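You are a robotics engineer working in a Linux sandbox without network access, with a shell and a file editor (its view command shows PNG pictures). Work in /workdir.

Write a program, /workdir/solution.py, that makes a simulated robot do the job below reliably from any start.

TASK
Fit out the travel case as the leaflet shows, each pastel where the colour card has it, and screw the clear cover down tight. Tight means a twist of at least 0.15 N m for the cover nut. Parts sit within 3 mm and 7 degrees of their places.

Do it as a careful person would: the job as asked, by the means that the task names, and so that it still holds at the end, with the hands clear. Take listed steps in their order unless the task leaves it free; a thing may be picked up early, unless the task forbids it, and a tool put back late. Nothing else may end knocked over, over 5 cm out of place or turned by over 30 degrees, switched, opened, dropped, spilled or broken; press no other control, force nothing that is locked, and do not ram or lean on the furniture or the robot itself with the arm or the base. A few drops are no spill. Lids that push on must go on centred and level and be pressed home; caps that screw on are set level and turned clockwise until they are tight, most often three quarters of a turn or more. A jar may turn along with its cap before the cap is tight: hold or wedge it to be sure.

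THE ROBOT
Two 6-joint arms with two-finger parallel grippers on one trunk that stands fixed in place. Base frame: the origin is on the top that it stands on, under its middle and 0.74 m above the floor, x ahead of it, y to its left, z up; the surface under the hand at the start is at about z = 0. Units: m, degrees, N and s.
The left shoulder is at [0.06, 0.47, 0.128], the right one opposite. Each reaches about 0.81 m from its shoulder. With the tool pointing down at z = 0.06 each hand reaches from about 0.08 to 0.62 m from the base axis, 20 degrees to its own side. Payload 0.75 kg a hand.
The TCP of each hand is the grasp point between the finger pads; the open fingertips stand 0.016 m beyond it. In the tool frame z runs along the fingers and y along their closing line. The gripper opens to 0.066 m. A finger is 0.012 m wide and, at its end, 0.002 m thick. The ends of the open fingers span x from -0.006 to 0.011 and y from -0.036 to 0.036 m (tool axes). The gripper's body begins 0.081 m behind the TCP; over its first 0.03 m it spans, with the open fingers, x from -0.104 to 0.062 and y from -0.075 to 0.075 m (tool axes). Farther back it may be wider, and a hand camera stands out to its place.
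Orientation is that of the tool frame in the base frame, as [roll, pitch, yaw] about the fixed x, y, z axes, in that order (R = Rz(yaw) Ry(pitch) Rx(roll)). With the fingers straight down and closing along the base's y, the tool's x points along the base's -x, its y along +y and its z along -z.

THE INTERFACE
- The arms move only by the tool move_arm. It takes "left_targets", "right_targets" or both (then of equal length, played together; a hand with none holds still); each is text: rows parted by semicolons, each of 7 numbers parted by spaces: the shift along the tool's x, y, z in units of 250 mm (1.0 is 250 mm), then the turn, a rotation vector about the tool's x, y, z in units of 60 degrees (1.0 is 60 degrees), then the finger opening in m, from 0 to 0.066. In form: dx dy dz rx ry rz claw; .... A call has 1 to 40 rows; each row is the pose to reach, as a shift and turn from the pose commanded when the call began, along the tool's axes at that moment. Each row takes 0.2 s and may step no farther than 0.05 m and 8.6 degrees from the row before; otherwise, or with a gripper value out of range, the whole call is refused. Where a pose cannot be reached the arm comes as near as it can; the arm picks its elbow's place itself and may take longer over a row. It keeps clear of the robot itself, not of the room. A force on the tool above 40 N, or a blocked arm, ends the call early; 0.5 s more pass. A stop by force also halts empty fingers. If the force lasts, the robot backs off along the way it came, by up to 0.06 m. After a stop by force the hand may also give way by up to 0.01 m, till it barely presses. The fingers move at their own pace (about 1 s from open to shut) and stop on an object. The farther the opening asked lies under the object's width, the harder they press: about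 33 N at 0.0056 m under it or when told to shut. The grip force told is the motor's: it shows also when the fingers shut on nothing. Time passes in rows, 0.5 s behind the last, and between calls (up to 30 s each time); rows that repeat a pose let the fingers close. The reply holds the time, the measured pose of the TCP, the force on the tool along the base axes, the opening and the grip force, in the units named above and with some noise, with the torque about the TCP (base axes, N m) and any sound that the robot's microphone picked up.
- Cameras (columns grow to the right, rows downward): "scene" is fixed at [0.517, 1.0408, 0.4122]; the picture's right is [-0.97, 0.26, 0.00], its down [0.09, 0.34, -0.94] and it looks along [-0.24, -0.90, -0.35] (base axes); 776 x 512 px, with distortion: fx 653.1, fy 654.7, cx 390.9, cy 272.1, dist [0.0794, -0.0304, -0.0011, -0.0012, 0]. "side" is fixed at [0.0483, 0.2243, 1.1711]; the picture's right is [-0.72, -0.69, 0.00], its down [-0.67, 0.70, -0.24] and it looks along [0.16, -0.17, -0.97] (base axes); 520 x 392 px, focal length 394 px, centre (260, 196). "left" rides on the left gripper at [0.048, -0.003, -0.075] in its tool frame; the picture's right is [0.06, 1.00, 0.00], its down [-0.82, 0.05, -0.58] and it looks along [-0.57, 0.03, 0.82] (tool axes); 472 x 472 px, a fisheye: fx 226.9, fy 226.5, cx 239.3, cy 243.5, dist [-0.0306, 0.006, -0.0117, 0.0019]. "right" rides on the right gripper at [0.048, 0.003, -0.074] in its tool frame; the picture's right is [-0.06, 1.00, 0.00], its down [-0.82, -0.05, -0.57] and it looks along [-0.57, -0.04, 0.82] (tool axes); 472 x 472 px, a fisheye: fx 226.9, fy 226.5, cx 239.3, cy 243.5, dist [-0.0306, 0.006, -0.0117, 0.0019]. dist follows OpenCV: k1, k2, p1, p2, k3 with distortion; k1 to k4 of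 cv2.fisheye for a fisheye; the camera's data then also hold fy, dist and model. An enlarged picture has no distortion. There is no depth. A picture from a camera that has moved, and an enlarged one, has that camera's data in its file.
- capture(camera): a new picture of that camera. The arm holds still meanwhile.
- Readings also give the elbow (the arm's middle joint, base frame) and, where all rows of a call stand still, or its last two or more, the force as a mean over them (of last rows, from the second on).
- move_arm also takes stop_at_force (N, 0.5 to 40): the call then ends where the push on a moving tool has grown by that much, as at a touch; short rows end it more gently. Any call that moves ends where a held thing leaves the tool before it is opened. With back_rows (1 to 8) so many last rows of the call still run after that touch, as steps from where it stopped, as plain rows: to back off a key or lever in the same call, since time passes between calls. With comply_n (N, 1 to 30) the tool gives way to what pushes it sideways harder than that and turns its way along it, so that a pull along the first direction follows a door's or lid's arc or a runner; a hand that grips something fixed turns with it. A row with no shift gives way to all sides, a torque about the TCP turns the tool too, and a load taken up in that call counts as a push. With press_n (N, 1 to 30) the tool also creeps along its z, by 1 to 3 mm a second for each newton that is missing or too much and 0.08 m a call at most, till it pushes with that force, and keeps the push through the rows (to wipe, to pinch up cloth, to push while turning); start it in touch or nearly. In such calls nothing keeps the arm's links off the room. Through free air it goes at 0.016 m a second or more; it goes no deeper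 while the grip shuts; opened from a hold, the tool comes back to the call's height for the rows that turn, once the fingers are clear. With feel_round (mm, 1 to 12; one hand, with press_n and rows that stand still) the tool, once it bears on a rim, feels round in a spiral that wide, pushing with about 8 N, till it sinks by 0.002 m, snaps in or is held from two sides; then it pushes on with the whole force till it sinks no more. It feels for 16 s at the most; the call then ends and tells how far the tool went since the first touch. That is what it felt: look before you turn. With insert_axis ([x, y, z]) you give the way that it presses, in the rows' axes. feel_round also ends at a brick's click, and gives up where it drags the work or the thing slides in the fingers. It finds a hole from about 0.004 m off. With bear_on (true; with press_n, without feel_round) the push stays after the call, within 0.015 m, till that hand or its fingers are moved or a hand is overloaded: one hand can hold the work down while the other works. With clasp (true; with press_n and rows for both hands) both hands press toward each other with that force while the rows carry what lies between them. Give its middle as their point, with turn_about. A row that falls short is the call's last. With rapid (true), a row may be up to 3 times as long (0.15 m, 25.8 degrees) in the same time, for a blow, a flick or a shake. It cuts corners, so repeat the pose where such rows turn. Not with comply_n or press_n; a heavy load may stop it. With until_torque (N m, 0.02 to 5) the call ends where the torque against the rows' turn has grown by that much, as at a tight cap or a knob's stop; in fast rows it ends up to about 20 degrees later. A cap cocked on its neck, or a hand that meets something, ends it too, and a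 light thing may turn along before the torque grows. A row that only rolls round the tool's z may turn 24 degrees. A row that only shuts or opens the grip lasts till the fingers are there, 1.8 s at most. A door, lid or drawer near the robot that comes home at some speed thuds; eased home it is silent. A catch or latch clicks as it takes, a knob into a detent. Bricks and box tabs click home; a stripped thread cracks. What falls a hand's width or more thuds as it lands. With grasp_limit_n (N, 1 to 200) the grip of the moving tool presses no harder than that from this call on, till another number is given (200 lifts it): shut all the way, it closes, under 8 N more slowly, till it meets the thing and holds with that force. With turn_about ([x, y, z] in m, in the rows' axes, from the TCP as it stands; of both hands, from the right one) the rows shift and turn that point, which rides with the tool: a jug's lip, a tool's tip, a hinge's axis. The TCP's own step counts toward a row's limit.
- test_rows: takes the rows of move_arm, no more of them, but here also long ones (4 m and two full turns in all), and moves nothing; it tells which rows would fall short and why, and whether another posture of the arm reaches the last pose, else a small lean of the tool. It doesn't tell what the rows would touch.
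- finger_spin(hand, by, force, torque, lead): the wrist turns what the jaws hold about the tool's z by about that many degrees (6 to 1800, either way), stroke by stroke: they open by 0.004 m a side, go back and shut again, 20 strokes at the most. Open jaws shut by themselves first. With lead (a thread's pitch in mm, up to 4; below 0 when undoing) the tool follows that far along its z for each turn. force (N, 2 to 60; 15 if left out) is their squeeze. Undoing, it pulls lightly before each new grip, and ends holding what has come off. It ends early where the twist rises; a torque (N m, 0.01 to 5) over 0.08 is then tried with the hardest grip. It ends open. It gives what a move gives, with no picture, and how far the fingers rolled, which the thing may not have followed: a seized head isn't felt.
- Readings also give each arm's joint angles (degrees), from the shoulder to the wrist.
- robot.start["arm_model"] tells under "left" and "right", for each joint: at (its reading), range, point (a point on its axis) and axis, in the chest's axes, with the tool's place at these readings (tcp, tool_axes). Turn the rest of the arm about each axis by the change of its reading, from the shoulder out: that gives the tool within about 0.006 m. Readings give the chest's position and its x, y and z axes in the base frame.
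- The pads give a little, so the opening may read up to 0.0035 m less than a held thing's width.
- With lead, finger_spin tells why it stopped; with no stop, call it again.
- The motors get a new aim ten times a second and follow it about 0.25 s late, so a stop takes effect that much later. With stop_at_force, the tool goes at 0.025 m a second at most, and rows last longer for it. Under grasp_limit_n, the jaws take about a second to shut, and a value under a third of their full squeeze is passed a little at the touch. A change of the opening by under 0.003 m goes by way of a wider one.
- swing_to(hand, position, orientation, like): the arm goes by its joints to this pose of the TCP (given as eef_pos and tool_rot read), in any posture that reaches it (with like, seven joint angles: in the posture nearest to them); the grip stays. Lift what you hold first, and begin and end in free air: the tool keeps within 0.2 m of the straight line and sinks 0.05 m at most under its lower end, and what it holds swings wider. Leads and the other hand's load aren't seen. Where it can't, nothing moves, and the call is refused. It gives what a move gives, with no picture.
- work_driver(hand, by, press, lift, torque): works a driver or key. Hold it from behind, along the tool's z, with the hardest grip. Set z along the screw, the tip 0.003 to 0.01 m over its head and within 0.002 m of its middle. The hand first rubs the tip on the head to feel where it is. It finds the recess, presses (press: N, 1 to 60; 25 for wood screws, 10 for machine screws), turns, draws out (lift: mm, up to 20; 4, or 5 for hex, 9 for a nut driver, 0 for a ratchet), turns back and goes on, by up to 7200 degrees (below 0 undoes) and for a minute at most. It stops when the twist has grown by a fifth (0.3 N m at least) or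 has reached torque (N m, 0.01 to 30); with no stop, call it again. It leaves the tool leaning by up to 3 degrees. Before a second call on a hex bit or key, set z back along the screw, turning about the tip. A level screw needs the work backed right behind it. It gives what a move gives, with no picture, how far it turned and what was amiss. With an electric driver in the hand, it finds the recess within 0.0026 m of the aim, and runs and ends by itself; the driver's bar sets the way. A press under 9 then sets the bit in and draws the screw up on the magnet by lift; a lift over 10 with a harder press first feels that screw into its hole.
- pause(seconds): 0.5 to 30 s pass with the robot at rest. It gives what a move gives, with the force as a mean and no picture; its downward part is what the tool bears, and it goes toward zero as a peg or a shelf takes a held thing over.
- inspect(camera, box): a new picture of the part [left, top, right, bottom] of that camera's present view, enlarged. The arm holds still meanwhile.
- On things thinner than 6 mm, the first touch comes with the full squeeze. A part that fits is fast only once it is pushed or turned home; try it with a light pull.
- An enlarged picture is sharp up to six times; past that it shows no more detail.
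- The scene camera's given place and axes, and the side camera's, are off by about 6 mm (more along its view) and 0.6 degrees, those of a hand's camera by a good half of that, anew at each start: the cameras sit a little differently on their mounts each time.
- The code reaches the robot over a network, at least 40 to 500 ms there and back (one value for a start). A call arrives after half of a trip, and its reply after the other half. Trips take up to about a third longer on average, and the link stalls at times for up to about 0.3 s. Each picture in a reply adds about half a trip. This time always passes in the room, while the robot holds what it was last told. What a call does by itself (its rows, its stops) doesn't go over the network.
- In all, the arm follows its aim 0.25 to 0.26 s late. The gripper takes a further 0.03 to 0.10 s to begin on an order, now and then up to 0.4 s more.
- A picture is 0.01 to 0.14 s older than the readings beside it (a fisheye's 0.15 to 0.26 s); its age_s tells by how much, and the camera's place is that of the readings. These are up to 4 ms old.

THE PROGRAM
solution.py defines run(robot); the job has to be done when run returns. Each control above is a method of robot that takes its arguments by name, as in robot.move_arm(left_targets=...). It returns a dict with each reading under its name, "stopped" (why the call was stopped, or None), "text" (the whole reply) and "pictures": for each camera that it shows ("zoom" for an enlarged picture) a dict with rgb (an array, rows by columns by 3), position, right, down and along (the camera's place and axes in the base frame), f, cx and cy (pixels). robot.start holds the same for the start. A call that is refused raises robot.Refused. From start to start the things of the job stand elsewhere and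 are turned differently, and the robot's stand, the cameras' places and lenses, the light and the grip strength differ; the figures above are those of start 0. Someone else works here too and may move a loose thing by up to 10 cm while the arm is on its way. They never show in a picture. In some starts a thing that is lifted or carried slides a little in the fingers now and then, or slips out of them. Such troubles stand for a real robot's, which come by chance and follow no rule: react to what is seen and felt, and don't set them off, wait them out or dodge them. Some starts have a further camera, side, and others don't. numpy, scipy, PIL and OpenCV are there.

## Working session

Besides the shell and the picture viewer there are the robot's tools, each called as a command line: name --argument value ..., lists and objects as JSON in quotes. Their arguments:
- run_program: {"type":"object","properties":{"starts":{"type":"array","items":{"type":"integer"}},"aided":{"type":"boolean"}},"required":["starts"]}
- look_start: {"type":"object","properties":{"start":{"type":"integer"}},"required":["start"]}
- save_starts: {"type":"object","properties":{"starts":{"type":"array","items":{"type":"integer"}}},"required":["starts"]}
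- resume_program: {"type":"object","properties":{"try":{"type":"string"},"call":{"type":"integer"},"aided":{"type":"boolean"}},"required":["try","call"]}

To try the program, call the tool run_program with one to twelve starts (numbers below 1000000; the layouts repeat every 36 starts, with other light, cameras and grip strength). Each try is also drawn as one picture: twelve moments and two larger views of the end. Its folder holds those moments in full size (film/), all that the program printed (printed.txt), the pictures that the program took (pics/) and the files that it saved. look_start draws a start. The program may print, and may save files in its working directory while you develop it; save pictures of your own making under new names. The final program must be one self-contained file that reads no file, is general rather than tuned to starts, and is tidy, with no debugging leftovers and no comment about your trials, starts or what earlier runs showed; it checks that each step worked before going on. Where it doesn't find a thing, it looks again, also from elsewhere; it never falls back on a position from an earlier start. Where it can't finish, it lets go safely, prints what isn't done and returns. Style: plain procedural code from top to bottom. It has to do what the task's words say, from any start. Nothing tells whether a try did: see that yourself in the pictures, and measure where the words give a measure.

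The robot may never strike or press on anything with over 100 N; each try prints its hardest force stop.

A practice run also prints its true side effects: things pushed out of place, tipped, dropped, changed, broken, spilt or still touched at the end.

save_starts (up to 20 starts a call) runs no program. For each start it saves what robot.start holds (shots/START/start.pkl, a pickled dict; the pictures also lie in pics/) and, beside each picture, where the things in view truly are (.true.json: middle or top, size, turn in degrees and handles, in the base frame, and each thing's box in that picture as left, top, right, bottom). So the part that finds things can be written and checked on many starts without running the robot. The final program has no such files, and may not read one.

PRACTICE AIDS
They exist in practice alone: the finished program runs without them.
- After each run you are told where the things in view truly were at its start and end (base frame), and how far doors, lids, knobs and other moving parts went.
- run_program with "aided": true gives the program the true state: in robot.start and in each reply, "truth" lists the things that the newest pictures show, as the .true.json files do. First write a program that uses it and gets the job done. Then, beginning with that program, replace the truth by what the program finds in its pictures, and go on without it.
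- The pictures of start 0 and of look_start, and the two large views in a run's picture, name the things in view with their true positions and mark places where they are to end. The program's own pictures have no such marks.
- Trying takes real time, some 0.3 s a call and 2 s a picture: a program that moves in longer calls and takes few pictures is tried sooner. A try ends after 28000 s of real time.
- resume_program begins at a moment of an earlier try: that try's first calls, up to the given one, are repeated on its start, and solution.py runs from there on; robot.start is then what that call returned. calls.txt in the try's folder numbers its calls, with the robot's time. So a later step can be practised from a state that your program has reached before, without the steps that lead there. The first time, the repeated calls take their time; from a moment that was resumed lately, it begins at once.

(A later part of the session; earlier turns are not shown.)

```bash
cd /workdir && cat src/80_handle.py
```

```text
# ---------------------------------------------------------------- measuring a part from close by

def look_at(world, arm, thing):
    """Find the thing's pose anew from above it."""
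    view, kind = look(arm), thing["kind"]
    doubt = spread([4, 4, 0.7], [0.3, 0.3, 3 if kind == "divider" else 8])
    guesses = [(0, 0)] if kind == "divider" else [(0, 0), *ring_edges(8 * MM, 0, 4)[:, :2]]
    seen = max((recognise([view], kind, thing["pose"] @ shift(*guess), doubt) for guess in guesses), key=lambda seen: seen["evidence"])
    dbg_fit(kind, [view], SHAPE[kind], {"count": 0, "share": seen["evidence"], "pose": seen["pose"]}, thing["pose"]); dbg("   colour", seen.get("colour"))  #D
    if seen["evidence"] < 0.6:
        world["vacant"].append(thing["pose"])
        raise Trouble(f"the {kind} is not where it was")
    if kind == "cover":
        seen["pose"] = flat(*seen["pose"][:3, 3], yaw_of(thing["pose"]))
    thing.update(seen, colour=(seen["colour"] + thing.get("colour", seen["colour"])) / 2)


def zoom_in(view, kind, pose):
    size = SIZE[MARK[kind]]
    return look_closely(view, apply(pose, size * [0, 0, 0.7]), 0.5 * size[0] + 10 * MM)


def case_as_seen(world, view, kind, pose):
    """The case's pose in a view in which a part at this pose hides some of it."""
    seen = sight_case(world, masked(view, [points_on(MARK[kind], pose)]), world["case"], spread(2, 0.5), (4,))
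    return world["case"] if seen is None else seen


def side_view(world, arm, case, pose):
    """What the other hand sees of the divider that this one holds at the pose. The case's edges place its camera."""
    other = other_arm(world, arm)
    other["opening"] = OPEN
    post = within_reach(other, down(pose[0, 3], pose[1, 3] + 0.28 * other["side"], 0.15, -90 * DEG * other["side"], 15 * DEG))
    follow(other, way_through(other, [tool_of(other), post]))
    view = look_closely(look(other), np.r_[case[0, 3], pose[1, 3], CASE_TOP], 0.085)
    view = masked(view, [apply(tool_of(arm), body) for body in hand_bodies(arm["width"])])
    fit = fit_pose([masked(view, [points_on("divider", pose)])], case_shape(world), case, spread(2, 0.3), (14, 4))
    dbg_fit("sidecase", [view], case_shape(world), fit, case)  #D
    return [{**view, "camera": case @ inv(fit["pose"]) @ view["camera"]}] if fit["share"] > 0.4 else []


def fit_load(arm, view, more=()):
    """Find how the thing lies in the fingers, between which it can slide and swivel."""
    thing = arm["load"]
    kind, expected = thing["kind"], view["tool"] @ thing["gripped"]
    closing = abs(thing["gripped"][1, :3])
    if kind == "pastel":
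        views, searches, doubt = [view], (15, 5), spread(2.5 - 2.2 * closing, 0.4 + 1.6 * closing)
    else:
        views, searches = [zoom_in(view, kind, expected), *more], (48, 14, 5)
        doubt = spread([4, 0.1, 3], [0.05, 5, 0.3]) if kind == "divider" else spread(2.5 - 2 * closing, 1.5 + 3 * closing)
    fit = fit_pose(views, SHAPE[kind], expected, doubt, searches)
    for view in views: dbg_fit("held " + kind, [view], SHAPE[kind], fit, expected)  #D
    if fit["share"] > 0.4:
        thing["held"] = inv(tool_of(arm)) @ fit["pose"]


def resting_poses(kind):
    """How a thing may come to rest at its seat: home, or with an end or a side or all of it on the rim."""
    rows = {"pastel": [(4, 0, 3.4, 0, 8), (7, 0, 3.4, 0, 8), (10, 0, 3.4, 0, 8), (0, 3, 3.5, 26, 0), (0, 6, 6, 0, 0)],
            "divider": [(0, 0, 6, 0, 5), (2, 0, 11.5, 0, 10.5), (0, 2, 23, 0, 0)],
            "cover": [(0, 0, 8.5, 0, 3.5), (2, 0, 17, 0, 0)], "nut": [(0, 0, z, 0, 0) for z in (3, 6, 14)]}[kind]
    middle = shift(z=SIZE[kind][2] / 2)
    return [np.eye(4)] + [middle @ twist(spread([side * x, side * y, z], [side * roll, -side * pitch, 0])) @ inv(middle)
                          for x, y, z, roll, pitch in rows for side in (1, -1)]


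def look_at_seat(world, arm, thing, seat):
    """Find the pose of a thing that was set on its seat, from above and then aslant across its length, which tells
    heights. The case's edges place the camera while no cover lies on them. Gives the shift and the turn from the seat."""
    kind, goal = thing["kind"], world["case"] @ seat
    views = [look(arm)]
    arm["opening"], yaw = OPEN, -90 * DEG * arm["side"] * (kind == "divider")
    travel(world, arm, within_reach(arm, flat(*goal[:2, 3], 0, yaw) @ down(-0.03, 0, TRAVEL_HEIGHT, 0, 20 * DEG)))
    views.append(look(arm))
    if kind != "nut":
        views = [{**view, "camera": world["case"] @ inv(case_as_seen(world, view, kind, goal)) @ view["camera"]} for view in views]
    boxes = np.concatenate([CASE_BOXES, *world["fitted"].values()])
    fits = [fit_pose(views, lambda eye: unhidden(SHAPE[kind](eye), boxes, eye, seat @ rest), goal @ rest, spread(1, 1.2), (4,))
            for rest in resting_poses(kind)]
    fit = max(fits, key=lambda fit: fit["share"])
    for view in views: dbg_fit("seated " + kind + str([round(float(f["share"]), 2) for f in (fits[0], max(fits[1:], key=lambda f: f["share"]))]), [view], SHAPE[kind], fit, goal)  #D
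    if fit["share"] < 0.45:
        raise Trouble(f"the {kind} is not at its place")
    thing["pose"] = fit["pose"]
    dbg("SEAT", kind, round(fit["share"], 2), untwist(inv(goal) @ fit["pose"]) * U)  #D
    return np.split(untwist(inv(goal) @ fit["pose"]), 2)


# ---------------------------------------------------------------- taking up and setting down

SQUEEZE = {"divider": 200, "pastel": 14, "cover": 200, "nut": 20}
ENTRY = {"divider": 23 * MM, "pastel": 6 * MM, "cover": 17 * MM, "nut": 14 * MM}
PLAY = {"divider": 0.6 * MM, "pastel": 1.2 * MM, "cover": 1.2 * MM, "nut": 0.8 * MM}
HOME = {"divider": 8 * MM, "pastel": 4 * MM, "cover": 5 * MM, "nut": 9.5 * MM}
HOVER = {"divider": 36 * MM, "pastel": 25 * MM, "cover": 31 * MM, "nut": 28 * MM}


def take_off_list(things, thing):
    things[:] = [other for other in things if other is not thing]


def reach_around(arm, thing, grip):
    arm["opening"] = grip["opening"]
    glide(arm, shift(z=22 * MM) @ thing["pose"] @ grip["approach"])
    if lower(arm, inv(grip["approach"]), thing["pose"], 10 * MM, 4 * MM) > 3 * MM:
        arm["setbacks"].append(tool_of(arm))
        raise Trouble(f"the fingers don't get around the {thing['kind']}")


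def take_up(world, arm, thing, grip):
    kind, held = thing["kind"], inv(grip["tool"])
    reach_around(arm, thing, grip)
    set_fingers(arm, 0, SQUEEZE[kind])
    dbg("width", arm["width"])  #D
    if not -4 * MM < arm["width"] - grip["width"] < 2 * MM or arm["width"] < 2 * MM:
        set_fingers(arm, min(max(grip["opening"], arm["width"] + 6 * MM), OPEN))
        world["vacant"].append(thing["pose"])
        raise Trouble(f"the fingers missed the {kind}")
    take_off_list(world["loose"], thing)
    arm["load"] = thing
    held[[0, 2], 3] = (inv(tool_of(arm)) @ thing["pose"])[[0, 2], 3]
    thing.update(gripped=held, held=held, grip=grip)
    if in_case(world, thing["pose"]):
        lift_out(arm, ENTRY[kind])
    elif kind == "cover":
        draw_clear(world, arm)


def let_go(world, arm):
    thing, arm["load"] = arm["load"], None
    thing["pose"] = tool_of(arm) @ thing["held"]
    world["loose"].append(thing)
    set_fingers(arm, thing["grip"]["opening"])
    rise(arm)


def lay_down(world, arm, spot):
    """Lay what the hand holds on the table."""
    thing = arm["load"]
    travel(world, arm, shift(z=18 * MM) @ spot @ inv(thing["held"]))
    if thing["kind"] != "divider":
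        fit_load(arm, look(arm))
    lower(arm, thing["held"], spot, 2 * MM, 3 * MM)
    let_go(world, arm)
    thing["pose"] = level(thing["pose"], spot[2, 3])


def insert(world, arm, seat):
    """Line up what the hand holds with its seat, a pose in the case's frame, and lower it home."""
    thing = arm["load"]
    kind, goal = thing["kind"], world["case"] @ seat
    for _ in range(3 if kind == "pastel" else 6):
        travel(world, arm, shift(z=HOVER[kind]) @ goal @ inv(thing["held"]))
        view, pose = look(arm), tool_of(arm) @ thing["held"]
        case = case_as_seen(world, view, kind, pose)
        fit_load(arm, view, side_view(world, arm, case, pose) if kind == "divider" else [])
        goal = case @ seat
        off = untwist(inv(goal) @ tool_of(arm) @ thing["held"])
        dbg("line up", off * U)  #D
        if norm(off[3:5]) > 3 * DEG:
            continue
        left = lower(arm, thing["held"], goal, ENTRY[kind], PLAY[kind], SIZE[kind][0])
        dbg("LEFT", kind, round(left / MM, 1))  #D
        if left < HOME[kind] and (kind != "nut" or left > 2 * MM):
            return
        lift_out(arm, ENTRY[kind] - left)
    raise Trouble(f"the {kind} does not go home")


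# ---------------------------------------------------------------- screwing

PITCH, STROKE_END, TIGHT = 1 * MM, 155 * DEG, 0.15
AROUND_NUT = SIZE["nut"][0] + 14 * MM


def shut_on_nut(arm, squeeze):
    set_fingers(arm, 0, squeeze)
    if arm["width"] < SIZE["nut"][0] - 3 * MM:
        raise Trouble("the fingers missed the nut")
    return tool_of(arm)


def tighten(arm, centre):
    """Turn a snug nut on in small steps, gripping it hard anew as the fingers slip, well past the twist that is asked,
    as the readings are rough. Gives the twist, beyond the wrist's own friction, that it bore in three readings."""
    idle, twists = [], [0, 0]
    for along_pads in np.array([2.5, 0, -0.5, 1, 0, -0.5]) * MM:
        steer(arm, shift(*-along_pads * tool_of(arm)[:3, 0]) @ centre)
        for _ in range(2):
            roll(arm, 4 * DEG, 5)
            idle.append(arm["twist"])
        start = shut_on_nut(arm, 200)
        for _ in range(10):
            roll(arm, 4 * DEG, 5)
            twists.append(arm["twist"])
            borne = sorted(twists)[-3] - np.mean(idle)
            if borne > 1.7 * TIGHT or apart(tool_of(arm), start) > 3 * MM:
                break
        dbg("TWISTS", LOG[-1][2][arm["name"] + "_grasp_force"], round(borne, 2), round(tool_of(arm)[2, 3] / MM, 1), (inv(tool_of(arm)) @ centre)[:2, 3] / MM, round(np.mean(idle), 2), np.array(twists[-1 - _:]) - np.mean(idle))  #D
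        set_fingers(arm, AROUND_NUT)
        if not 0.6 * TIGHT < borne < 1.7 * TIGHT:
            break
    return borne


def turn_home(arm, centre):
    """Turn the nut between the fingers down, stroke by stroke, and tighten it once it seems snug. Tells whether it got tight."""
    for stroke in range(12):
        shut_on_nut(arm, SQUEEZE["nut"])
        by = STROKE_END - joints(arm, arm["reading"])[5]
        try:
            roll(arm, by, 8.4, PITCH * by / (2 * np.pi), until_torque=0.1)
            centre, snug = level(tool_of(arm), centre[2, 3]), stroke > 8
        except Trouble:
            snug = True
        dbg("stroke", tool_of(arm)[:3, 3] / MM, arm["width"], arm["twist"], arm["push"])  #D
        relief = 0.5 * MM * max(arm["push"], 0)
        set_fingers(arm, AROUND_NUT)
        if snug:
            steer(arm, centre)
        roll(arm, -STROKE_END - joints(arm, arm["reading"])[5], 22, -relief)
        if snug and tighten(arm, centre) > 1.3 * TIGHT:
            return True
        steer(arm, centre)
    return False


def screw_down(world, arm, seat):
    """Screw down the nut that the hand has set on its stud, with the fingertips well above the cover. Tells whether it
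    was felt to be tight and seen to lie on the cover."""
    nut, arm["load"] = arm["load"], None
    hold = world["case"] @ seat @ shift(z=4 * MM)
    tool = hold @ nut["grip"]["tool"]
    for attempt in range(3):
        if attempt:
            reach_around(arm, {**nut, "pose": hold}, nut["grip"])
        try:
            tight = turn_home(arm, level(tool_of(arm), tool[2, 3]))
        except Trouble:
            tight = False
            set_fingers(arm, AROUND_NUT)
        travel(world, arm, raised(tool))
        off, _ = look_at_seat(world, arm, nut, seat)
        if norm(off[:2]) > 4 * MM:
            raise Trouble("the nut is not on its stud")
        if tight and off[2] < 3.2 * MM:
            return True
    return False
```

```bash
cd /workdir && cat src/75_survey.py && cat src/20_arm.py && cat src/00_head.py
```

```text
# ---------------------------------------------------------------- looking the table over

LOOKOUTS = ((0.49, 0.40, 0.25, 0, 10), (0.45, 0.17, 0.28, 0, 30), (0.43, 0.12, 0.22, 0, 0), (0.26, 0.06, 0.2, -60, 0),
            (0.09, 0.13, 0.2, -80, 0), (0.14, 0.22, 0.2, -70, -15), (0.28, 0.26, 0.2, -20, -10), (0.33, 0.45, 0.23, 0, -10))
LOOKOUT_CHANGES = ((0, 0, 0, 0, 0), (0, 0.04, 0, 15, 0), (0, 0.04, 0.01, -15, -5), (0, 0.07, 0.02, 0, 0))


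def look_around(world, change):
    """Views of the whole table from high above, by one hand after the other."""
    views = []
    for arm in world["arms"]:
        park(arm)
    for arm in world["arms"]:
        arm["opening"] = OPEN
        for x, y, z, yaw, lean in np.add(LOOKOUTS, change):
            follow(arm, way_through(arm, [tool_of(arm), down(x, y * arm["side"], z, yaw * arm["side"] * DEG, lean * DEG)]))
            views.append(look(arm))
    return views


def survey(world, views):
    """Find the fixtures and calibrate the arms. Gives the views with their cameras placed anew."""
    world.pop("rack", None)
    for arm in world["arms"]:
        calibrate_mount(arm, [view for view in views if view["arm"] is arm])
    for view in map(posed, views):
        score, pose = rough_case(view)
        seen = sight_case(world, view, pose, spread(10, 2), (16, 6)) if score > 0.45 else None
        if seen is not None:
            world["case"] = seen
    if "case" not in world:
        raise Trouble("the case is not in sight")
    calibrate(world)
    views = [posed(view) for view in views]
    world["boards"] = find_boards(views)
    world["colours"] = read_card(views, world["boards"][0][0])
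    world["rack"] = find_rack(world, views)
    world["tray"] = find_tray(world, views)
    world["loose"] = [{"kind": "divider", "pose": world["rack"] @ shift(0, y, RACK_FLOOR)} for y in ROW_X]
    for arm in world["arms"]:
        for x, y, z, yaw, lean in ((-0.06, 0.06, 0.12, 0, 0), (0, 0.05, 0.11, -90, 15), (0, 0.13, 0.1, -170, 0)):
            travel(world, arm, within_reach(arm, world["case"] @ down(x, y * arm["side"], z, yaw * arm["side"] * DEG, lean * DEG)))
            sight_case(world, look(arm), world["case"], spread(3, 0.7), (6,))
    calibrate(world)
    return [posed(view) for view in views]


def misses(world, thing):
    """How often a hand has come to the thing's spot in vain."""
    return sum(apart(thing["pose"], pose) < 10 * MM for pose in world["vacant"])


def share_out(world, things):
    """Pair the pastels among the things with the open pockets by their colours. Those seen clearly count most."""
    pastels, pockets = ([entry for entry in entries if entry["kind"] == "pastel"] for entries in (things, world["to do"]))
    unlike = unlikeness([pastel["colour"] for pastel in pastels], [world["colours"][pocket["field"]] for pocket in pockets])
    merit = np.minimum([pastel["evidence"] for pastel in pastels], 1.3)[:, None] * np.maximum(0.35 - unlike, 0)
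    return [(pastels[i], pockets[j]) for i, j in zip(*linear_sum_assignment(-merit)) if unlike[i, j] < 0.3]


def take_stock(world, views):
    """Note where the parts lie that are still to be fitted."""
    world["loose"] = [thing for thing in world["loose"]
                      if (thing["kind"] == "divider" or in_case(world, thing["pose"])) and misses(world, thing) < 4]
    wanted = [place["kind"] for place in world["to do"]]
    for thing in world["loose"]:
        wanted.remove(thing["kind"])
    found = [thing for kind in sorted(set(wanted) - {"divider"}) for thing in find_loose(world, views, kind)]
    for thing in found:
        thing["evidence"] -= 0.25 * misses(world, thing)
    paired = [id(pastel) for pastel, _ in share_out(world, found)]
    for thing in sorted(found, key=lambda thing: -thing["evidence"] - 0.3 * (id(thing) in paired)):
        if thing["kind"] in wanted and all(apart(thing["pose"], other["pose"]) > 17 * MM for other in world["loose"]):
            if thing["kind"] == "cover":
                thing["pose"] = cover_around(nearest_views(views, thing["pose"], 6), thing["pose"])
            wanted.remove(thing["kind"])
            world["loose"].append(thing)
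    world["stock taken"] = True
    dbg("STOCK missing", wanted, [(t["kind"], round(float(t["evidence"]), 2)) for t in world["loose"][-3:] if "evidence" in t], len(found))  #D


def get_bearings(world):
    """Find the fixtures and the parts, if need be by looking again from elsewhere."""
    for change in LOOKOUT_CHANGES:
        try:
            take_stock(world, survey(world, look_around(world, change)))
            return
        except Trouble as trouble:
            reason = trouble
    raise Stuck(reason)


def choices(world, place):
    """The loose things that belong at the place."""
    if place["kind"] == "pastel":
        return [thing for thing, pocket in share_out(world, world["loose"]) if pocket is place]
    return [thing for thing in world["loose"] if thing["kind"] == place["kind"]]
# ---------------------------------------------------------------- the arm as a model
# Joints, in radians: waist, shoulder (from upright), elbow, forearm roll, wrist pitch, tool roll.

UPPER_ARM, FOREARM, HAND = 0.3059, 0.3, 0.19975


def tool_pose(arm, q):
    return (shift(*arm["shoulder"]) @ turn("z", q[0]) @ turn("y", q[1]) @ shift(z=UPPER_ARM) @ turn("y", q[2])
            @ shift(z=FOREARM) @ turn("z", q[3]) @ turn("y", q[4]) @ turn("z", q[5]) @ shift(z=HAND))


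def joints(arm, pose):
    x, y, z = pose[:3, 3] - HAND * pose[:3, 2] - arm["shoulder"]
    elbow = np.arccos(np.clip((x * x + y * y + z * z - UPPER_ARM ** 2 - FOREARM ** 2) / (2 * UPPER_ARM * FOREARM), -1, 1))
    waist = np.arctan2(y, x)
    shoulder = np.arctan2(np.hypot(x, y), z) - np.arctan2(FOREARM * np.sin(elbow), UPPER_ARM + FOREARM * np.cos(elbow))
    wrist = turn("y", -shoulder - elbow) @ turn("z", -waist) @ pose
    return np.array([waist, shoulder, elbow, np.arctan2(wrist[1, 2], wrist[0, 2]),
                     np.arccos(np.clip(wrist[2, 2], -1, 1)), np.arctan2(wrist[2, 1], -wrist[2, 0])])


def loads(q):
    """The weight on each joint, as a share of that with the arm stretched out."""
    upper, fore, hand = np.sin([q[1], q[1] + q[2], q[1] + q[2] + q[4]])
    return np.array([0, 0.55 * upper + 0.38 * fore + 0.07 * hand, 0.85 * fore + 0.15 * hand, 0, hand, 0])


def true_pose(arm, reading):
    """Where the tool really is when the motors read this pose."""
    q = joints(arm, reading)
    errors = arm["errors"]
    return shift(*errors[12:15]) @ tool_pose(arm, q + errors[:6] + errors[6:12] * loads(q))


def reading_for(arm, pose):
    """What the motors read when the tool really is at this pose."""
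    errors = arm["errors"]
    q = joints(arm, shift(*-errors[12:15]) @ pose) - errors[:6]
    return tool_pose(arm, q - errors[6:12] * loads(q))


def camera_mount(arm):
    return twist(arm["errors"][15:]) @ arm["mount"]


def new_arm(name, robot):
    """Its errors are six joint offsets, six bends under load, the shift of its base and six of the camera's mount."""
    side = 1 if name == "left" else -1
    return {"name": name, "side": side, "shoulder": np.array([0.06, 0.47 * side, 0.128]), "errors": np.zeros(21),
            "mount": flat(48 * MM, -3 * MM * side, -74.7 * MM, (90 - 3.43 * side) * DEG) @ turn("x", -35.1 * DEG),
            "sightings": [], "setbacks": [], "slack": np.zeros(6), "robot": robot, "opening": OPEN, "load": None, "in step": False}
"""Fit out the travel case: three dividers, twelve pastels, the clear cover and its two nuts.

The hand cameras find everything by fitting the edges of known shapes. Each arm is calibrated against the case, and
each part is lined up with its place in a picture that shows both. Lengths are in m, poses are 4 x 4 matrices.
"""
import itertools

import cv2
import numpy as np
from numpy.linalg import inv, norm
from scipy import ndimage
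from scipy.optimize import least_squares, linear_sum_assignment, minimize
from scipy.spatial.transform import Rotation

MM = 0.001
DEG = np.pi / 180


class Trouble(Exception):
    """A step did not work as planned."""


class Dropped(Trouble):
    """What a hand held is gone."""


class Stuck(Exception):
    """Trying again would not help."""
```

```bash
cd /workdir && awk '$1>=505' runs/039_start1008/dbg.txt | cut -c1-200 | head -120
```

```text
505   lower [-0.06 -1.03 -3.88] 0.14 0.93 -2.1
506   lower [-0.29 -0.34 -1.38] 0.01 0.81 -4.6
507   lower [-0.35 -0.46 -0.66] 0.09 3.99 -5.3
508   lower [-0.39 -0.63 -0.55] 0.21 4.32 -5.4
508 LEFT pastel 0.6
510 follow 6 [-0.65 -0.88 -6.83] [-0.29  0.52  0.2 ] [ 0.06  0.15 -0.17  0.01  0.17  0.07]
512 follow 1 [0.63 0.1  1.56] [ 0.21 -0.07 -0.03] [ 0.07 -0.21 -0.63  0.03  0.4   0.02]
512 travel right gap 39 0 14
513 follow 16 [-1.61 -0.05 -3.9 ] [ 0.04  0.47 -0.19] [ 0.   -0.   -0.01  0.    0.01 -0.  ]
514 fit#103 case 445 0.94 [ 0.56  0.03  0.22  0.04  0.06 -0.21]
514 fit#104 case 624 0.91 [ 0.63 -0.26  0.07  0.34 -0.02 -0.08]
514 fit#105 seated pastel[0.96, 0.69] 120 0.96 [-1.22  0.58  0.23 -0.15  0.22 -0.39]
514 fit#106 seated pastel[0.96, 0.69] 120 0.96 [-1.22  0.58  0.23 -0.15  0.22 -0.39]
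514 SEAT pastel 0.96 [-1.22  0.58  0.23 -0.15  0.22 -0.39]
514 PLAN pastel 3 of bay 3 2.2 inf
514 travel right gap 28 0 9
515 follow 12 [ 0.91 -0.31  0.83] [-0.33 -0.22 -0.15] [-0.   -0.   -0.01 -0.01  0.01  0.  ]
516 fit#107 pastel 0 1.74 [-0.3  -0.12 -0.35  0.01 -0.02  0.15]
516    colour [0.25 0.79 0.83]
517 follow 3 [-0.52  0.8   0.42] [ 0.27  0.16 -0.43] [ 0.21  0.02  0.03 -0.69  0.04  0.86]
517   lower [  0.42  -0.6  -22.42] -0.23 2.04 12.4
518   lower [ -0.12   0.16 -16.2 ] -0.47 2.17 6.2
519   lower [ -0.13   0.1  -13.19] -0.3 1.92 3.2
520   lower [ 0.37 -0.53 -9.68] 0.07 2.34 -0.3
521   lower [ 0.89  0.75 -3.74] 0.02 1.71 -6.3
522   lower [ 1.49  0.96 -1.27] -0.06 0.51 -8.7
523   lower [ 0.39  0.55 -0.08] -0.1 0.44 -9.9
524 width 0.0162
525 follow 7 [-0.63 -1.46 -5.5 ] [0.01 0.69 0.39] [ 0.11 -0.08  0.14 -0.1  -0.06  0.15]
525 travel right gap 29 0 7
526 follow 11 [-1.97  2.36  2.61] [ 0.07 -0.24 -0.82] [ 0.02 -0.05 -0.    0.   -0.01 -0.03]
527 fit#108 case 341 0.92 [ 0.91 -0.04  0.44  0.2   0.34 -0.38]
527 fit#109 held pastel 50 0.8 [-0.36  0.14 -6.67  0.05  0.96 -0.17]
527 line up [ 2.48  2.75 20.79 -0.76  0.92  0.88]
527   lower [  2.58  -2.46 -20.82] -0.88 2.09 14.8
528   lower [ -2.45   2.52 -14.61] 0.05 1.81 8.6
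529   lower [  0.71  -0.59 -11.33] 0.07 1.7 5.3
530   lower [ 0.33  1.15 -7.48] -0.12 -0.22 1.5
531   lower [ 1.26  0.   -7.3 ] 0.2 -0.07 1.3
532   lower [ 0.04  0.71 -6.99] 0.15 -0.19 1.0
533   lower [-1.03 -0.7  -7.36] 0.3 1.28 1.4
534   lower [ 0.86  0.38 -4.91] 0.04 -0.24 -1.1
535   lower [-0.64  0.88 -2.49] -0.54 0.75 -3.5
536 STOPPED stopped in row 4 (right hand): the held thing left the tool; the commanded pose is now the measured one
536 TROUBLE the pastel slipped out of the fingers
536 DROPPED [416.94  64.04  13.8 ] [ 495.07 -106.13   -0.35] 0.0
538 follow 4 [ 1.61 -2.01 -8.67] [-0.36  0.6   0.69] [0. 0. 0. 0. 0. 0.]
540 follow 21 [-0.52 -1.05  1.3 ] [ 0.06 -0.27 -0.11] [ 0. -0. -0.  0.  0.  0.]
541 follow 6 [-1.17  0.46  0.42] [-0.27  0.16  0.11] [ 0.08  0.16 -0.06 -0.04  0.03  0.14]
543 follow 9 [-2.41 -2.23 -0.17] [-0.13  0.19  0.09] [ 0.02  0.04 -0.01 -0.04 -0.03  0.02]
545 follow 5 [-0.62  0.09  0.74] [-0.13 -0.3  -0.09] [ 0.08 -0.02  0.04 -0.02 -0.08  0.05]
547 follow 9 [ 0.33 -1.12 -0.26] [-0.03  0.06 -0.35] [ 0.03  0.04 -0.05 -0.05  0.02  0.03]
549 follow 7 [ 1.76 -1.33 -1.33] [-0.   -0.03 -0.2 ] [ 0.01 -0.05  0.08 -0.02 -0.03  0.09]
551 follow 4 [-1.13 -0.82  0.57] [-0.26 -0.41 -0.12] [-0.13 -0.16  0.07 -0.02  0.1   0.01]
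553 follow 8 [ 0.43  0.13 -0.54] [-0.16  0.18 -0.32] [ 0.08  0.01  0.01 -0.05  0.09  0.14]
555 follow 7 [-1.75 -0.61  2.16] [-0.19 -0.47 -0.18] [ 0.01 -0.04  0.03 -0.03 -0.01  0.1 ]
557 follow 6 [-0.42  0.05 -1.  ] [-0.06  0.61 -0.05] [ 0.04  0.08 -0.    0.03 -0.    0.08]
559 follow 9 [-2.67  2.24 -1.06] [ 0.02  0.22 -0.27] [ 0.01 -0.03  0.04 -0.02 -0.08  0.03]
561 follow 5 [ 0.55 -1.94  0.81] [ 0.01 -0.3   0.08] [-0.07 -0.01 -0.01 -0.   -0.05 -0.02]
563 follow 9 [-0.73  1.27 -0.15] [-0.02  0.08 -0.41] [ 0.01  0.07 -0.11  0.03  0.06  0.01]
565 follow 7 [-1.16  0.01  1.  ] [ 0.06 -0.27  0.31] [-0.03 -0.04  0.05  0.   -0.03  0.06]
567 follow 4 [0.47 0.15 1.47] [-0.04 -0.27 -0.25] [-0.13  0.08  0.    0.04  0.04 -0.24]
569 follow 8 [-0.35 -1.02 -1.6 ] [ 0.39  0.31 -0.09] [-0.01  0.06  0.05  0.01 -0.01  0.03]
571 follow 7 [0.61 1.02 0.32] [-0.15 -0.52  0.16] [-0.02 -0.02 -0.03  0.06 -0.02  0.02]
572 cover score 581 125
572 STOCK missing [] [('nut', 1.87), ('nut', 0.95), ('pastel', 0.53)] 10
573 follow 6 [-1.87  0.54  0.88] [-0.21  0.29 -0.2 ] [ 0.08  0.15 -0.04 -0.05 -0.    0.14]
575 follow 9 [-1.33 -2.03  0.69] [-0.13 -0.01  0.1 ] [ 0.01  0.03 -0.   -0.02 -0.06  0.04]
577 follow 5 [-0.47 -0.56  1.36] [ 0.02 -0.34 -0.33] [ 0.1  -0.04  0.1  -0.04 -0.13  0.05]
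579 follow 9 [ 0.14 -0.94 -0.29] [-0.17  0.09 -0.19] [ 0.04  0.01  0.02 -0.05 -0.01  0.08]
581 follow 7 [-0.7  -2.13  0.2 ] [-0.03 -0.15 -0.17] [ 0.03 -0.06  0.08 -0.04 -0.05  0.09]
583 follow 4 [-1.27 -1.4   0.25] [-0.01 -0.47  0.06] [ 0.11 -0.14  0.17 -0.05  0.02  0.2 ]
585 follow 8 [-0.9   0.01 -1.51] [-0.3   0.19 -0.06] [ 0.14  0.    0.04 -0.01  0.09  0.15]
587 follow 7 [-1.57 -0.59  2.42] [-0.05 -0.6  -0.18] [ 0.07 -0.02 -0.04 -0.03  0.02  0.08]
589 follow 6 [-1.32 -0.39 -1.03] [0.08 0.19 0.05] [-0.03  0.05 -0.04 -0.02  0.1  -0.07]
591 follow 9 [-0.86  0.89 -1.37] [-0.28  0.61 -0.25] [ 0.    0.02 -0.05 -0.    0.02 -0.01]
593 follow 5 [ 0.45 -0.88  0.15] [ 0.04 -0.22  0.04] [ 0.03  0.   -0.02 -0.18  0.01  0.11]
595 follow 9 [-1.26  1.03  0.38] [-0.1  -0.15 -0.18] [ 0.01  0.02 -0.03  0.    0.02  0.02]
597 follow 7 [ 0.65 -0.1   0.75] [ 0.07 -0.35  0.09] [-0.04  0.02 -0.01 -0.01  0.03  0.  ]
599 follow 4 [-0.59  0.41  0.53] [-0.35 -0.32  0.12] [-0.02  0.1  -0.04  0.07  0.08 -0.04]
601 follow 8 [-0.07 -0.95 -1.47] [0.03 0.22 0.06] [ 0.01  0.09 -0.03 -0.05  0.08 -0.04]
603 follow 7 [-0.58 -0.93  0.52] [-0.13  0.09  0.08] [ 0.04  0.01 -0.06 -0.02  0.03  0.02]
604 cover score 669 130
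604 STOCK missing ['pastel'] [('pastel', 1.59), ('nut', 1.76), ('nut', 1.11)] 9
605 follow 5 [-1.01 -0.71 -0.73] [-0.02  0.04 -0.08] [ 0.04  0.1  -0.03 -0.02  0.01  0.06]
606 follow 5 [-0.57  1.01 -2.08] [ 0.05  0.11 -0.13] [ 0.05  0.01 -0.   -0.02 -0.02  0.03]
607 follow 6 [-0.74  0.13  1.43] [-0.08 -0.18 -0.17] [ 0.04  0.06 -0.07 -0.    0.03  0.07]
609 follow 8 [-1.86 -1.55  1.06] [-0.08 -0.14  0.05] [ 0.01  0.05 -0.03 -0.01  0.01  0.04]
611 follow 5 [-0.24  0.68  1.4 ] [-0.15 -0.5  -0.1 ] [ 0.07  0.03 -0.01 -0.05 -0.01  0.07]
613 follow 9 [-0.64 -1.55 -1.  ] [-0.18  0.27 -0.15] [ 0.02  0.08 -0.08 -0.06  0.06  0.02]
615 follow 7 [-0.71 -0.78 -0.88] [-0.26  0.15 -0.27] [ 0.06 -0.06  0.06 -0.06 -0.03  0.09]
617 follow 4 [-0.68 -1.02  0.83] [-0.05 -0.3   0.09] [ 0.19 -0.14  0.05 -0.16  0.01  0.33]
619 follow 8 [-0.29  0.26 -0.66] [-0.34  0.07 -0.22] [ 0.09 -0.02  0.05 -0.02  0.02  0.1 ]
621 follow 7 [-1.46 -1.11  1.45] [-0.26 -0.3  -0.12] [ 0.06 -0.   -0.02 -0.07  0.02  0.1 ]
623 follow 6 [-1.6   0.34 -0.27] [-0.05  0.01  0.17] [-0.04  0.   -0.1  -0.    0.06 -0.01]
625 follow 8 [-1.34  1.9   0.44] [-0.21  0.47 -0.22] [-0.01  0.05 -0.1  -0.01  0.04 -0.03]
627 follow 5 [ 0.69 -1.38  0.99] [ 0.22 -0.23  0.36] [-0.03 -0.04  0.09 -0.06 -0.11  0.03]
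629 follow 9 [ 0.57  1.14 -0.29] [ 0.09 -0.17  0.1 ] [ 0.    0.02  0.    0.04 -0.01 -0.02]
631 follow 7 [ 0.03 -0.39  1.54] [ 0.1  -0.04  0.02] [-0.   -0.02  0.03  0.02  0.03 -0.03]
633 follow 4 [-0.44  1.2   0.74] [-0.28 -0.38 -0.1 ] [-0.02  0.05  0.1   0.05 -0.1  -0.04]
635 follow 8 [ 0.09 -1.92 -1.74] [0.18 0.22 0.04] [ 0.01  0.02  0.07 -0.07 -0.    0.02]
637 follow 7 [-0.83 -0.36 -0.19] [ 0.05 -0.02 -0.01] [ 0.04  0.01 -0.07  0.03  0.03  0.04]
638 cover score 747 151
638 STOCK missing ['pastel'] [('cover', 2.01), ('pastel', 1.63), ('nut', 1.69)] 9
639 follow 6 [-1.38 -0.61 -0.38] [-0.2  -0.17 -0.17] [ 0.04  0.06 -0.03 -0.02  0.01  0.05]
640 follow 6 [-0.18  0.33 -1.44] [ 0.13  0.32 -0.12] [ 0.01  0.02 -0.03  0.01  0.01  0.01]
641 follow 6 [-2.74  0.74  0.37] [-0.18 -0.02 -0.04] [ 0.09  0.11 -0.12 -0.05  0.06  0.13]
643 follow 8 [-2.2  -2.17  1.05] [0.03 0.07 0.14] [ 0.01  0.08 -0.1  -0.03  0.02  0.02]
645 follow 5 [-0.49  1.1   0.99] [-0.03 -0.36 -0.21] [ 0.1   0.02  0.02 -0.03 -0.08  0.05]
647 follow 9 [-0.13 -1.57  0.33] [-0.01 -0.12 -0.18] [ 0.02  0.07 -0.08 -0.04  0.04  0.04]
649 follow 7 [ 0.17 -2.17  0.56] [-0.24 -0.17 -0.45] [ 0.03 -0.02  0.05 -0.01  0.01  0.08]
651 follow 4 [-1.57 -0.76  1.12] [-0.09 -0.25 -0.05] [ 0.1  -0.14  0.18 -0.12  0.04  0.31]
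653 follow 8 [-1.23  0.52 -1.63] [-0.08  0.16  0.2 ] [ 0.13  0.    0.07 -0.02 -0.    0.19]
655 follow 7 [-1.19 -0.5  -0.01] [-0.22 -0.06 -0.32] [ 0.04  0.02 -0.07 -0.01  0.03  0.01]
657 follow 6 [-0.27  0.23  0.1 ] [ 0.06  0.27 -0.1 ] [-0.04 -0.05 -0.04  0.03 -0.    0.  ]
659 follow 8 [-0.97  0.74 -0.51] [-0.11  0.25  0.13] [-0.01 -0.02  0.02  0.01 -0.04  0.01]
661 follow 5 [-0.43 -0.88 -0.91] [-0.02 -0.04 -0.23] [-0.02 -0.01  0.01 -0.05 -0.04 -0.03]
663 follow 9 [-1.12  1.11  0.25] [ 0.05  0.13 -0.18] [ 0.01  0.04 -0.1  -0.01  0.05  0.04]
665 follow 7 [-0.03  0.4   1.35] [ 0.13 -0.34  0.08] [-0.05 -0.03  0.04  0.01 -0.04 -0.01]
667 follow 4 [0.25 0.33 1.31] [-0.43 -0.4  -0.14] [-0.08  0.05  0.07  0.07  0.01 -0.1 ]
```

```bash
cd /workdir && cat src/30_motion.py && cat src/10_geometry.py
```

```text
# ---------------------------------------------------------------- moving

OPEN = 0.066
SAG = np.array([0, 1.65, 0.65, 0, 0, 0]) * DEG
STICTION = np.array([0.27, 0.55, 0.38, 0.05, 0.07, 0.27]) * DEG
TRAVEL_HEIGHT = 0.088


def note(arm, reply):
    name = arm["name"]
    arm["reading"] = shift(*reply[name + "_eef_pos"])
    arm["reading"][:3, :3] = Rotation.from_euler("xyz", reply[name + "_tool_rot"], degrees=True).as_matrix()
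    arm["width"] = reply[name + "_grip_width"]
    arm["push"] = reply.get(name + "_mean force", reply[name + "_force"])[2]
    arm["twist"] = reply[name + "_torque"][2]
    return reply


def tool_of(arm):
    return true_pose(arm, arm["reading"])


def slack_after(arm, command):
    """How far each joint trails through its stiction, once this command has followed the present one."""
    return np.clip(arm["slack"] + joints(arm, command) - joints(arm, arm["command"]), -STICTION, STICTION)


def send(arm, commands, **options):
    """Play commanded poses, and raise Trouble where the robot stops early or falls short."""
    for first in range(0, len(commands), 40):
        part = commands[first:first + 40]
        rows = [[*untwist(inv(arm["command"]) @ pose) / spread(250, 60), arm["opening"]] for pose in part]
        targets = {arm["name"] + "_targets": ";".join(" ".join(f"{value:.6f}" for value in row) for row in rows)}
        reply = note(arm, arm["robot"].move_arm(**targets, **options))
        for pose in part:
            arm["slack"], arm["command"] = slack_after(arm, pose), pose
        failure = reply["stopped"] or "the arm can't reach there" * ("out of reach" in reply["text"])
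        if failure:
            arm["setbacks"].append(tool_of(arm))
            lose_step(arm)
        if arm["load"] and (arm["width"] < arm["load"]["grip"]["width"] / 2 or "left the tool" in failure):
            raise Dropped(f"the {arm['load']['kind']} slipped out of the fingers")
        if failure:
            raise Trouble(failure)


def command_for(arm, q, slack):
    """The command that holds the joints at these readings."""
    return tool_pose(arm, q - SAG * loads(q) + slack)


def lose_step(arm):
    """Once the robot has moved by itself, its command is known only roughly till the next swing."""
    arm["slack"], arm["in step"] = np.zeros(6), False
    arm["command"] = command_for(arm, joints(arm, arm["reading"]), 0)


def swing(arm, pose):
    """Give the arm an absolute command, which the rows that follow build on."""
    command = command_for(arm, joints(arm, reading_for(arm, pose)), arm["slack"])
    angles = Rotation.from_matrix(command[:3, :3]).as_euler("xyz", degrees=True)
    reply = note(arm, arm["robot"].swing_to(hand=arm["name"], position=command[:3, 3].tolist(), orientation=angles.tolist()))
    arm["command"], arm["in step"] = command, not reply["stopped"]


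def paced(path, step, degrees=7.0):
    """Poses along a path, a function on 0 to 1, that lie at most a step apart."""
    for count in itertools.count(1):
        poses = [path(k / count) for k in range(count + 1)]
        moves = (untwist(inv(a) @ b) for a, b in zip(poses, poses[1:]))
        if all(norm(move[:3]) <= step and norm(move[3:]) <= degrees * DEG for move in moves):
            return poses[1:]


def straight(start, end, step, degrees=7.0):
    move = untwist(inv(start) @ end)
    return paced(lambda share: start @ twist(move * share), step, degrees)


def by_joints(arm, start, end, step):
    first, last = joints(arm, start), joints(arm, end)
    return paced(lambda share: tool_pose(arm, first + (last - first) * share), step)


def follow(arm, way):
    """Move the tool through these poses, with commands that allow for the sag and the stiction of each joint."""
    q, slack, commands = joints(arm, arm["reading"]), arm["slack"], [arm["command"]]
    unexplained = joints(arm, arm["command"]) - joints(arm, command_for(arm, q, slack))
    for pose in way:
        before, q = q, joints(arm, reading_for(arm, pose))
        slack = np.clip(slack + 8 * (q - before), -STICTION, STICTION)
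        unexplained *= np.exp(-2 * norm(q - before))
        commands += straight(commands[-1], command_for(arm, q, slack + unexplained), 0.045, 8.3)
    send(arm, commands[1:] + commands[-1:] * 2)
    dbg("follow", len(way), (tool_of(arm) - way[-1])[:3, 3] / MM, untwist(inv(way[-1]) @ tool_of(arm))[3:] / DEG, unexplained / DEG)  #D


def glide(arm, pose):
    follow(arm, straight(tool_of(arm), pose, 0.01))


def raised(pose, height=TRAVEL_HEIGHT):
    return shift(z=max(height - pose[2, 3], 0)) @ pose


def rise(arm):
    """Lift the tool straight up, and bring the arm in step there if that is needed."""
    if tool_of(arm)[2, 3] < TRAVEL_HEIGHT - 4 * MM:
        glide(arm, raised(tool_of(arm)))
    if not arm["in step"]:
        swing(arm, shift(z=10 * MM) @ tool_of(arm))


def nudge(arm, move, yaw=0.0):
    """Shift and turn the tool by a little, with a command that first takes up the stiction of each joint."""
    command = arm["command"]
    offset = joints(arm, arm["reading"]) - joints(arm, command) + arm["slack"]
    for _ in range(60):
        reached = tool_pose(arm, joints(arm, command) + offset - slack_after(arm, command))
        command = shift(*0.4 * (move - (reached - arm["reading"])[:3, 3])) @ command
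        if yaw:
            command = command @ turn("z", -0.4 * (yaw - yaw_of(reached @ inv(arm["reading"]))))
    send(arm, straight(arm["command"], command, 4 * MM) + [command] * 2)


def steer(arm, goal):
    """Bring the tool back to the goal's position if it has wandered off."""
    for _ in range(3):
        off = (goal - tool_of(arm))[:3, 3]
        if norm(off) > 1.5 * MM:
            nudge(arm, 0.7 * off)


def set_fingers(arm, opening, squeeze=200):
    arm["opening"] = opening
    send(arm, [arm["command"]] * 4, grasp_limit_n=squeeze)


def roll(arm, by, degrees, sink=0.0, **options):
    """Roll the wrist, so many degrees a row, while the tool sinks. Clockwise is positive."""
    commands = paced(lambda share: arm["command"] @ flat(0, 0, sink * share, by * share), 1, degrees)
    send(arm, commands + commands[-1:], **options)


def lift_out(arm, height):
    """Raise the tool in short steps that keep it plumb, so that what it holds does not bind."""
    goal = shift(z=1.5 * height) @ tool_of(arm)
    for _ in range(12):
        off = (goal - tool_of(arm))[:3, 3]
        if off[2] > 3 * MM:
            nudge(arm, np.r_[0.6 * off[:2], 4 * MM])


def lower(arm, held, goal, entry, play, length=0.0):
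    """Lower what the tool holds (a pose in its frame) to the goal in short steps, steering all the way, till it is there
    or bears on something. For the last stretch, the entry, it has only so much play. Gives the height that is left."""
    free_push, wiggles = None, 0
    for _ in range(50):
        part = tool_of(arm) @ held
        off, yaw = (goal - part)[:3, 3], yaw_of(goal @ inv(part))
        above_entry = -off[2] - entry
        dbg("  lower", off / MM, round(yaw / DEG, 2), arm["push"], round(above_entry / MM, 1))  #D
        if free_push is None or above_entry > 1.5 * MM:
            free_push = np.clip(arm["push"], 1.5, 6)
        if off[2] > -0.15 * play:
            break
        if arm["push"] > free_push + 2.5:
            if off[2] > -2 * MM or wiggles == 2 or arm["push"] > 14:
                break
            wiggles += 1
            nudge(arm, np.r_[off[:2], 0])
            continue
        drop = min(max(1.5 * MM, play, 0.4 * above_entry), 0.5 * MM - off[2])
        if -0.5 * MM < above_entry < 2.5 * MM and np.hypot(norm(off[:2]), yaw * length / 2) > 0.7 * play:
            drop = 0.5 * MM
        elif above_entry < -2 * MM:
            drop = min(4 * MM, max(1.2 * MM, -0.6 * off[2]))
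        gain = 0.8 if norm(off[:2]) > 1.2 * MM else 0.55
        nudge(arm, np.r_[gain * off[:2], -drop], 0.7 * yaw if abs(yaw) > 0.25 * DEG and above_entry > 0 else 0)
    return -off[2]
# ---------------------------------------------------------------- geometry

def shift(x=0.0, y=0.0, z=0.0):
    pose = np.eye(4)
    pose[:3, 3] = x, y, z
    return pose


def turn(axis, angle):
    """A turn about the x, y or z axis, in radians."""
    i, j = {"x": (1, 2), "y": (2, 0), "z": (0, 1)}[axis]
    pose = np.eye(4)
    pose[i, i] = pose[j, j] = np.cos(angle)
    pose[j, i] = np.sin(angle)
    pose[i, j] = -pose[j, i]
    return pose


def flat(x, y, z=0.0, yaw=0.0):
    return shift(x, y, z) @ turn("z", yaw)


def down(x, y, z, yaw=0.0, lean=0.0):
    """A tool pose with the fingers down. The camera looks toward yaw, and lean tips the fingers that way too."""
    return flat(x, y, z, yaw) @ turn("y", np.pi - lean)


def twist(six):
    pose = shift(*six[:3])
    pose[:3, :3] = cv2.Rodrigues(np.array(six[3:6], float))[0]
    return pose


def untwist(pose):
    return np.r_[pose[:3, 3], Rotation.from_matrix(pose[:3, :3]).as_rotvec()]


def apply(pose, points):
    return np.asarray(points) @ pose[:3, :3].T + pose[:3, 3]


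def yaw_of(pose):
    return np.arctan2(pose[1, 0], pose[0, 0])


def level(pose, z):
    return flat(pose[0, 3], pose[1, 3], z, yaw_of(pose))


def apart(a, b):
    """The level distance between two poses."""
    return norm(a[:2, 3] - b[:2, 3])


def spread(millimetres, degrees):
    """How uncertain a pose is along and about its three axes."""
    return np.r_[np.ones(3) * millimetres * MM, np.ones(3) * degrees * DEG]
```

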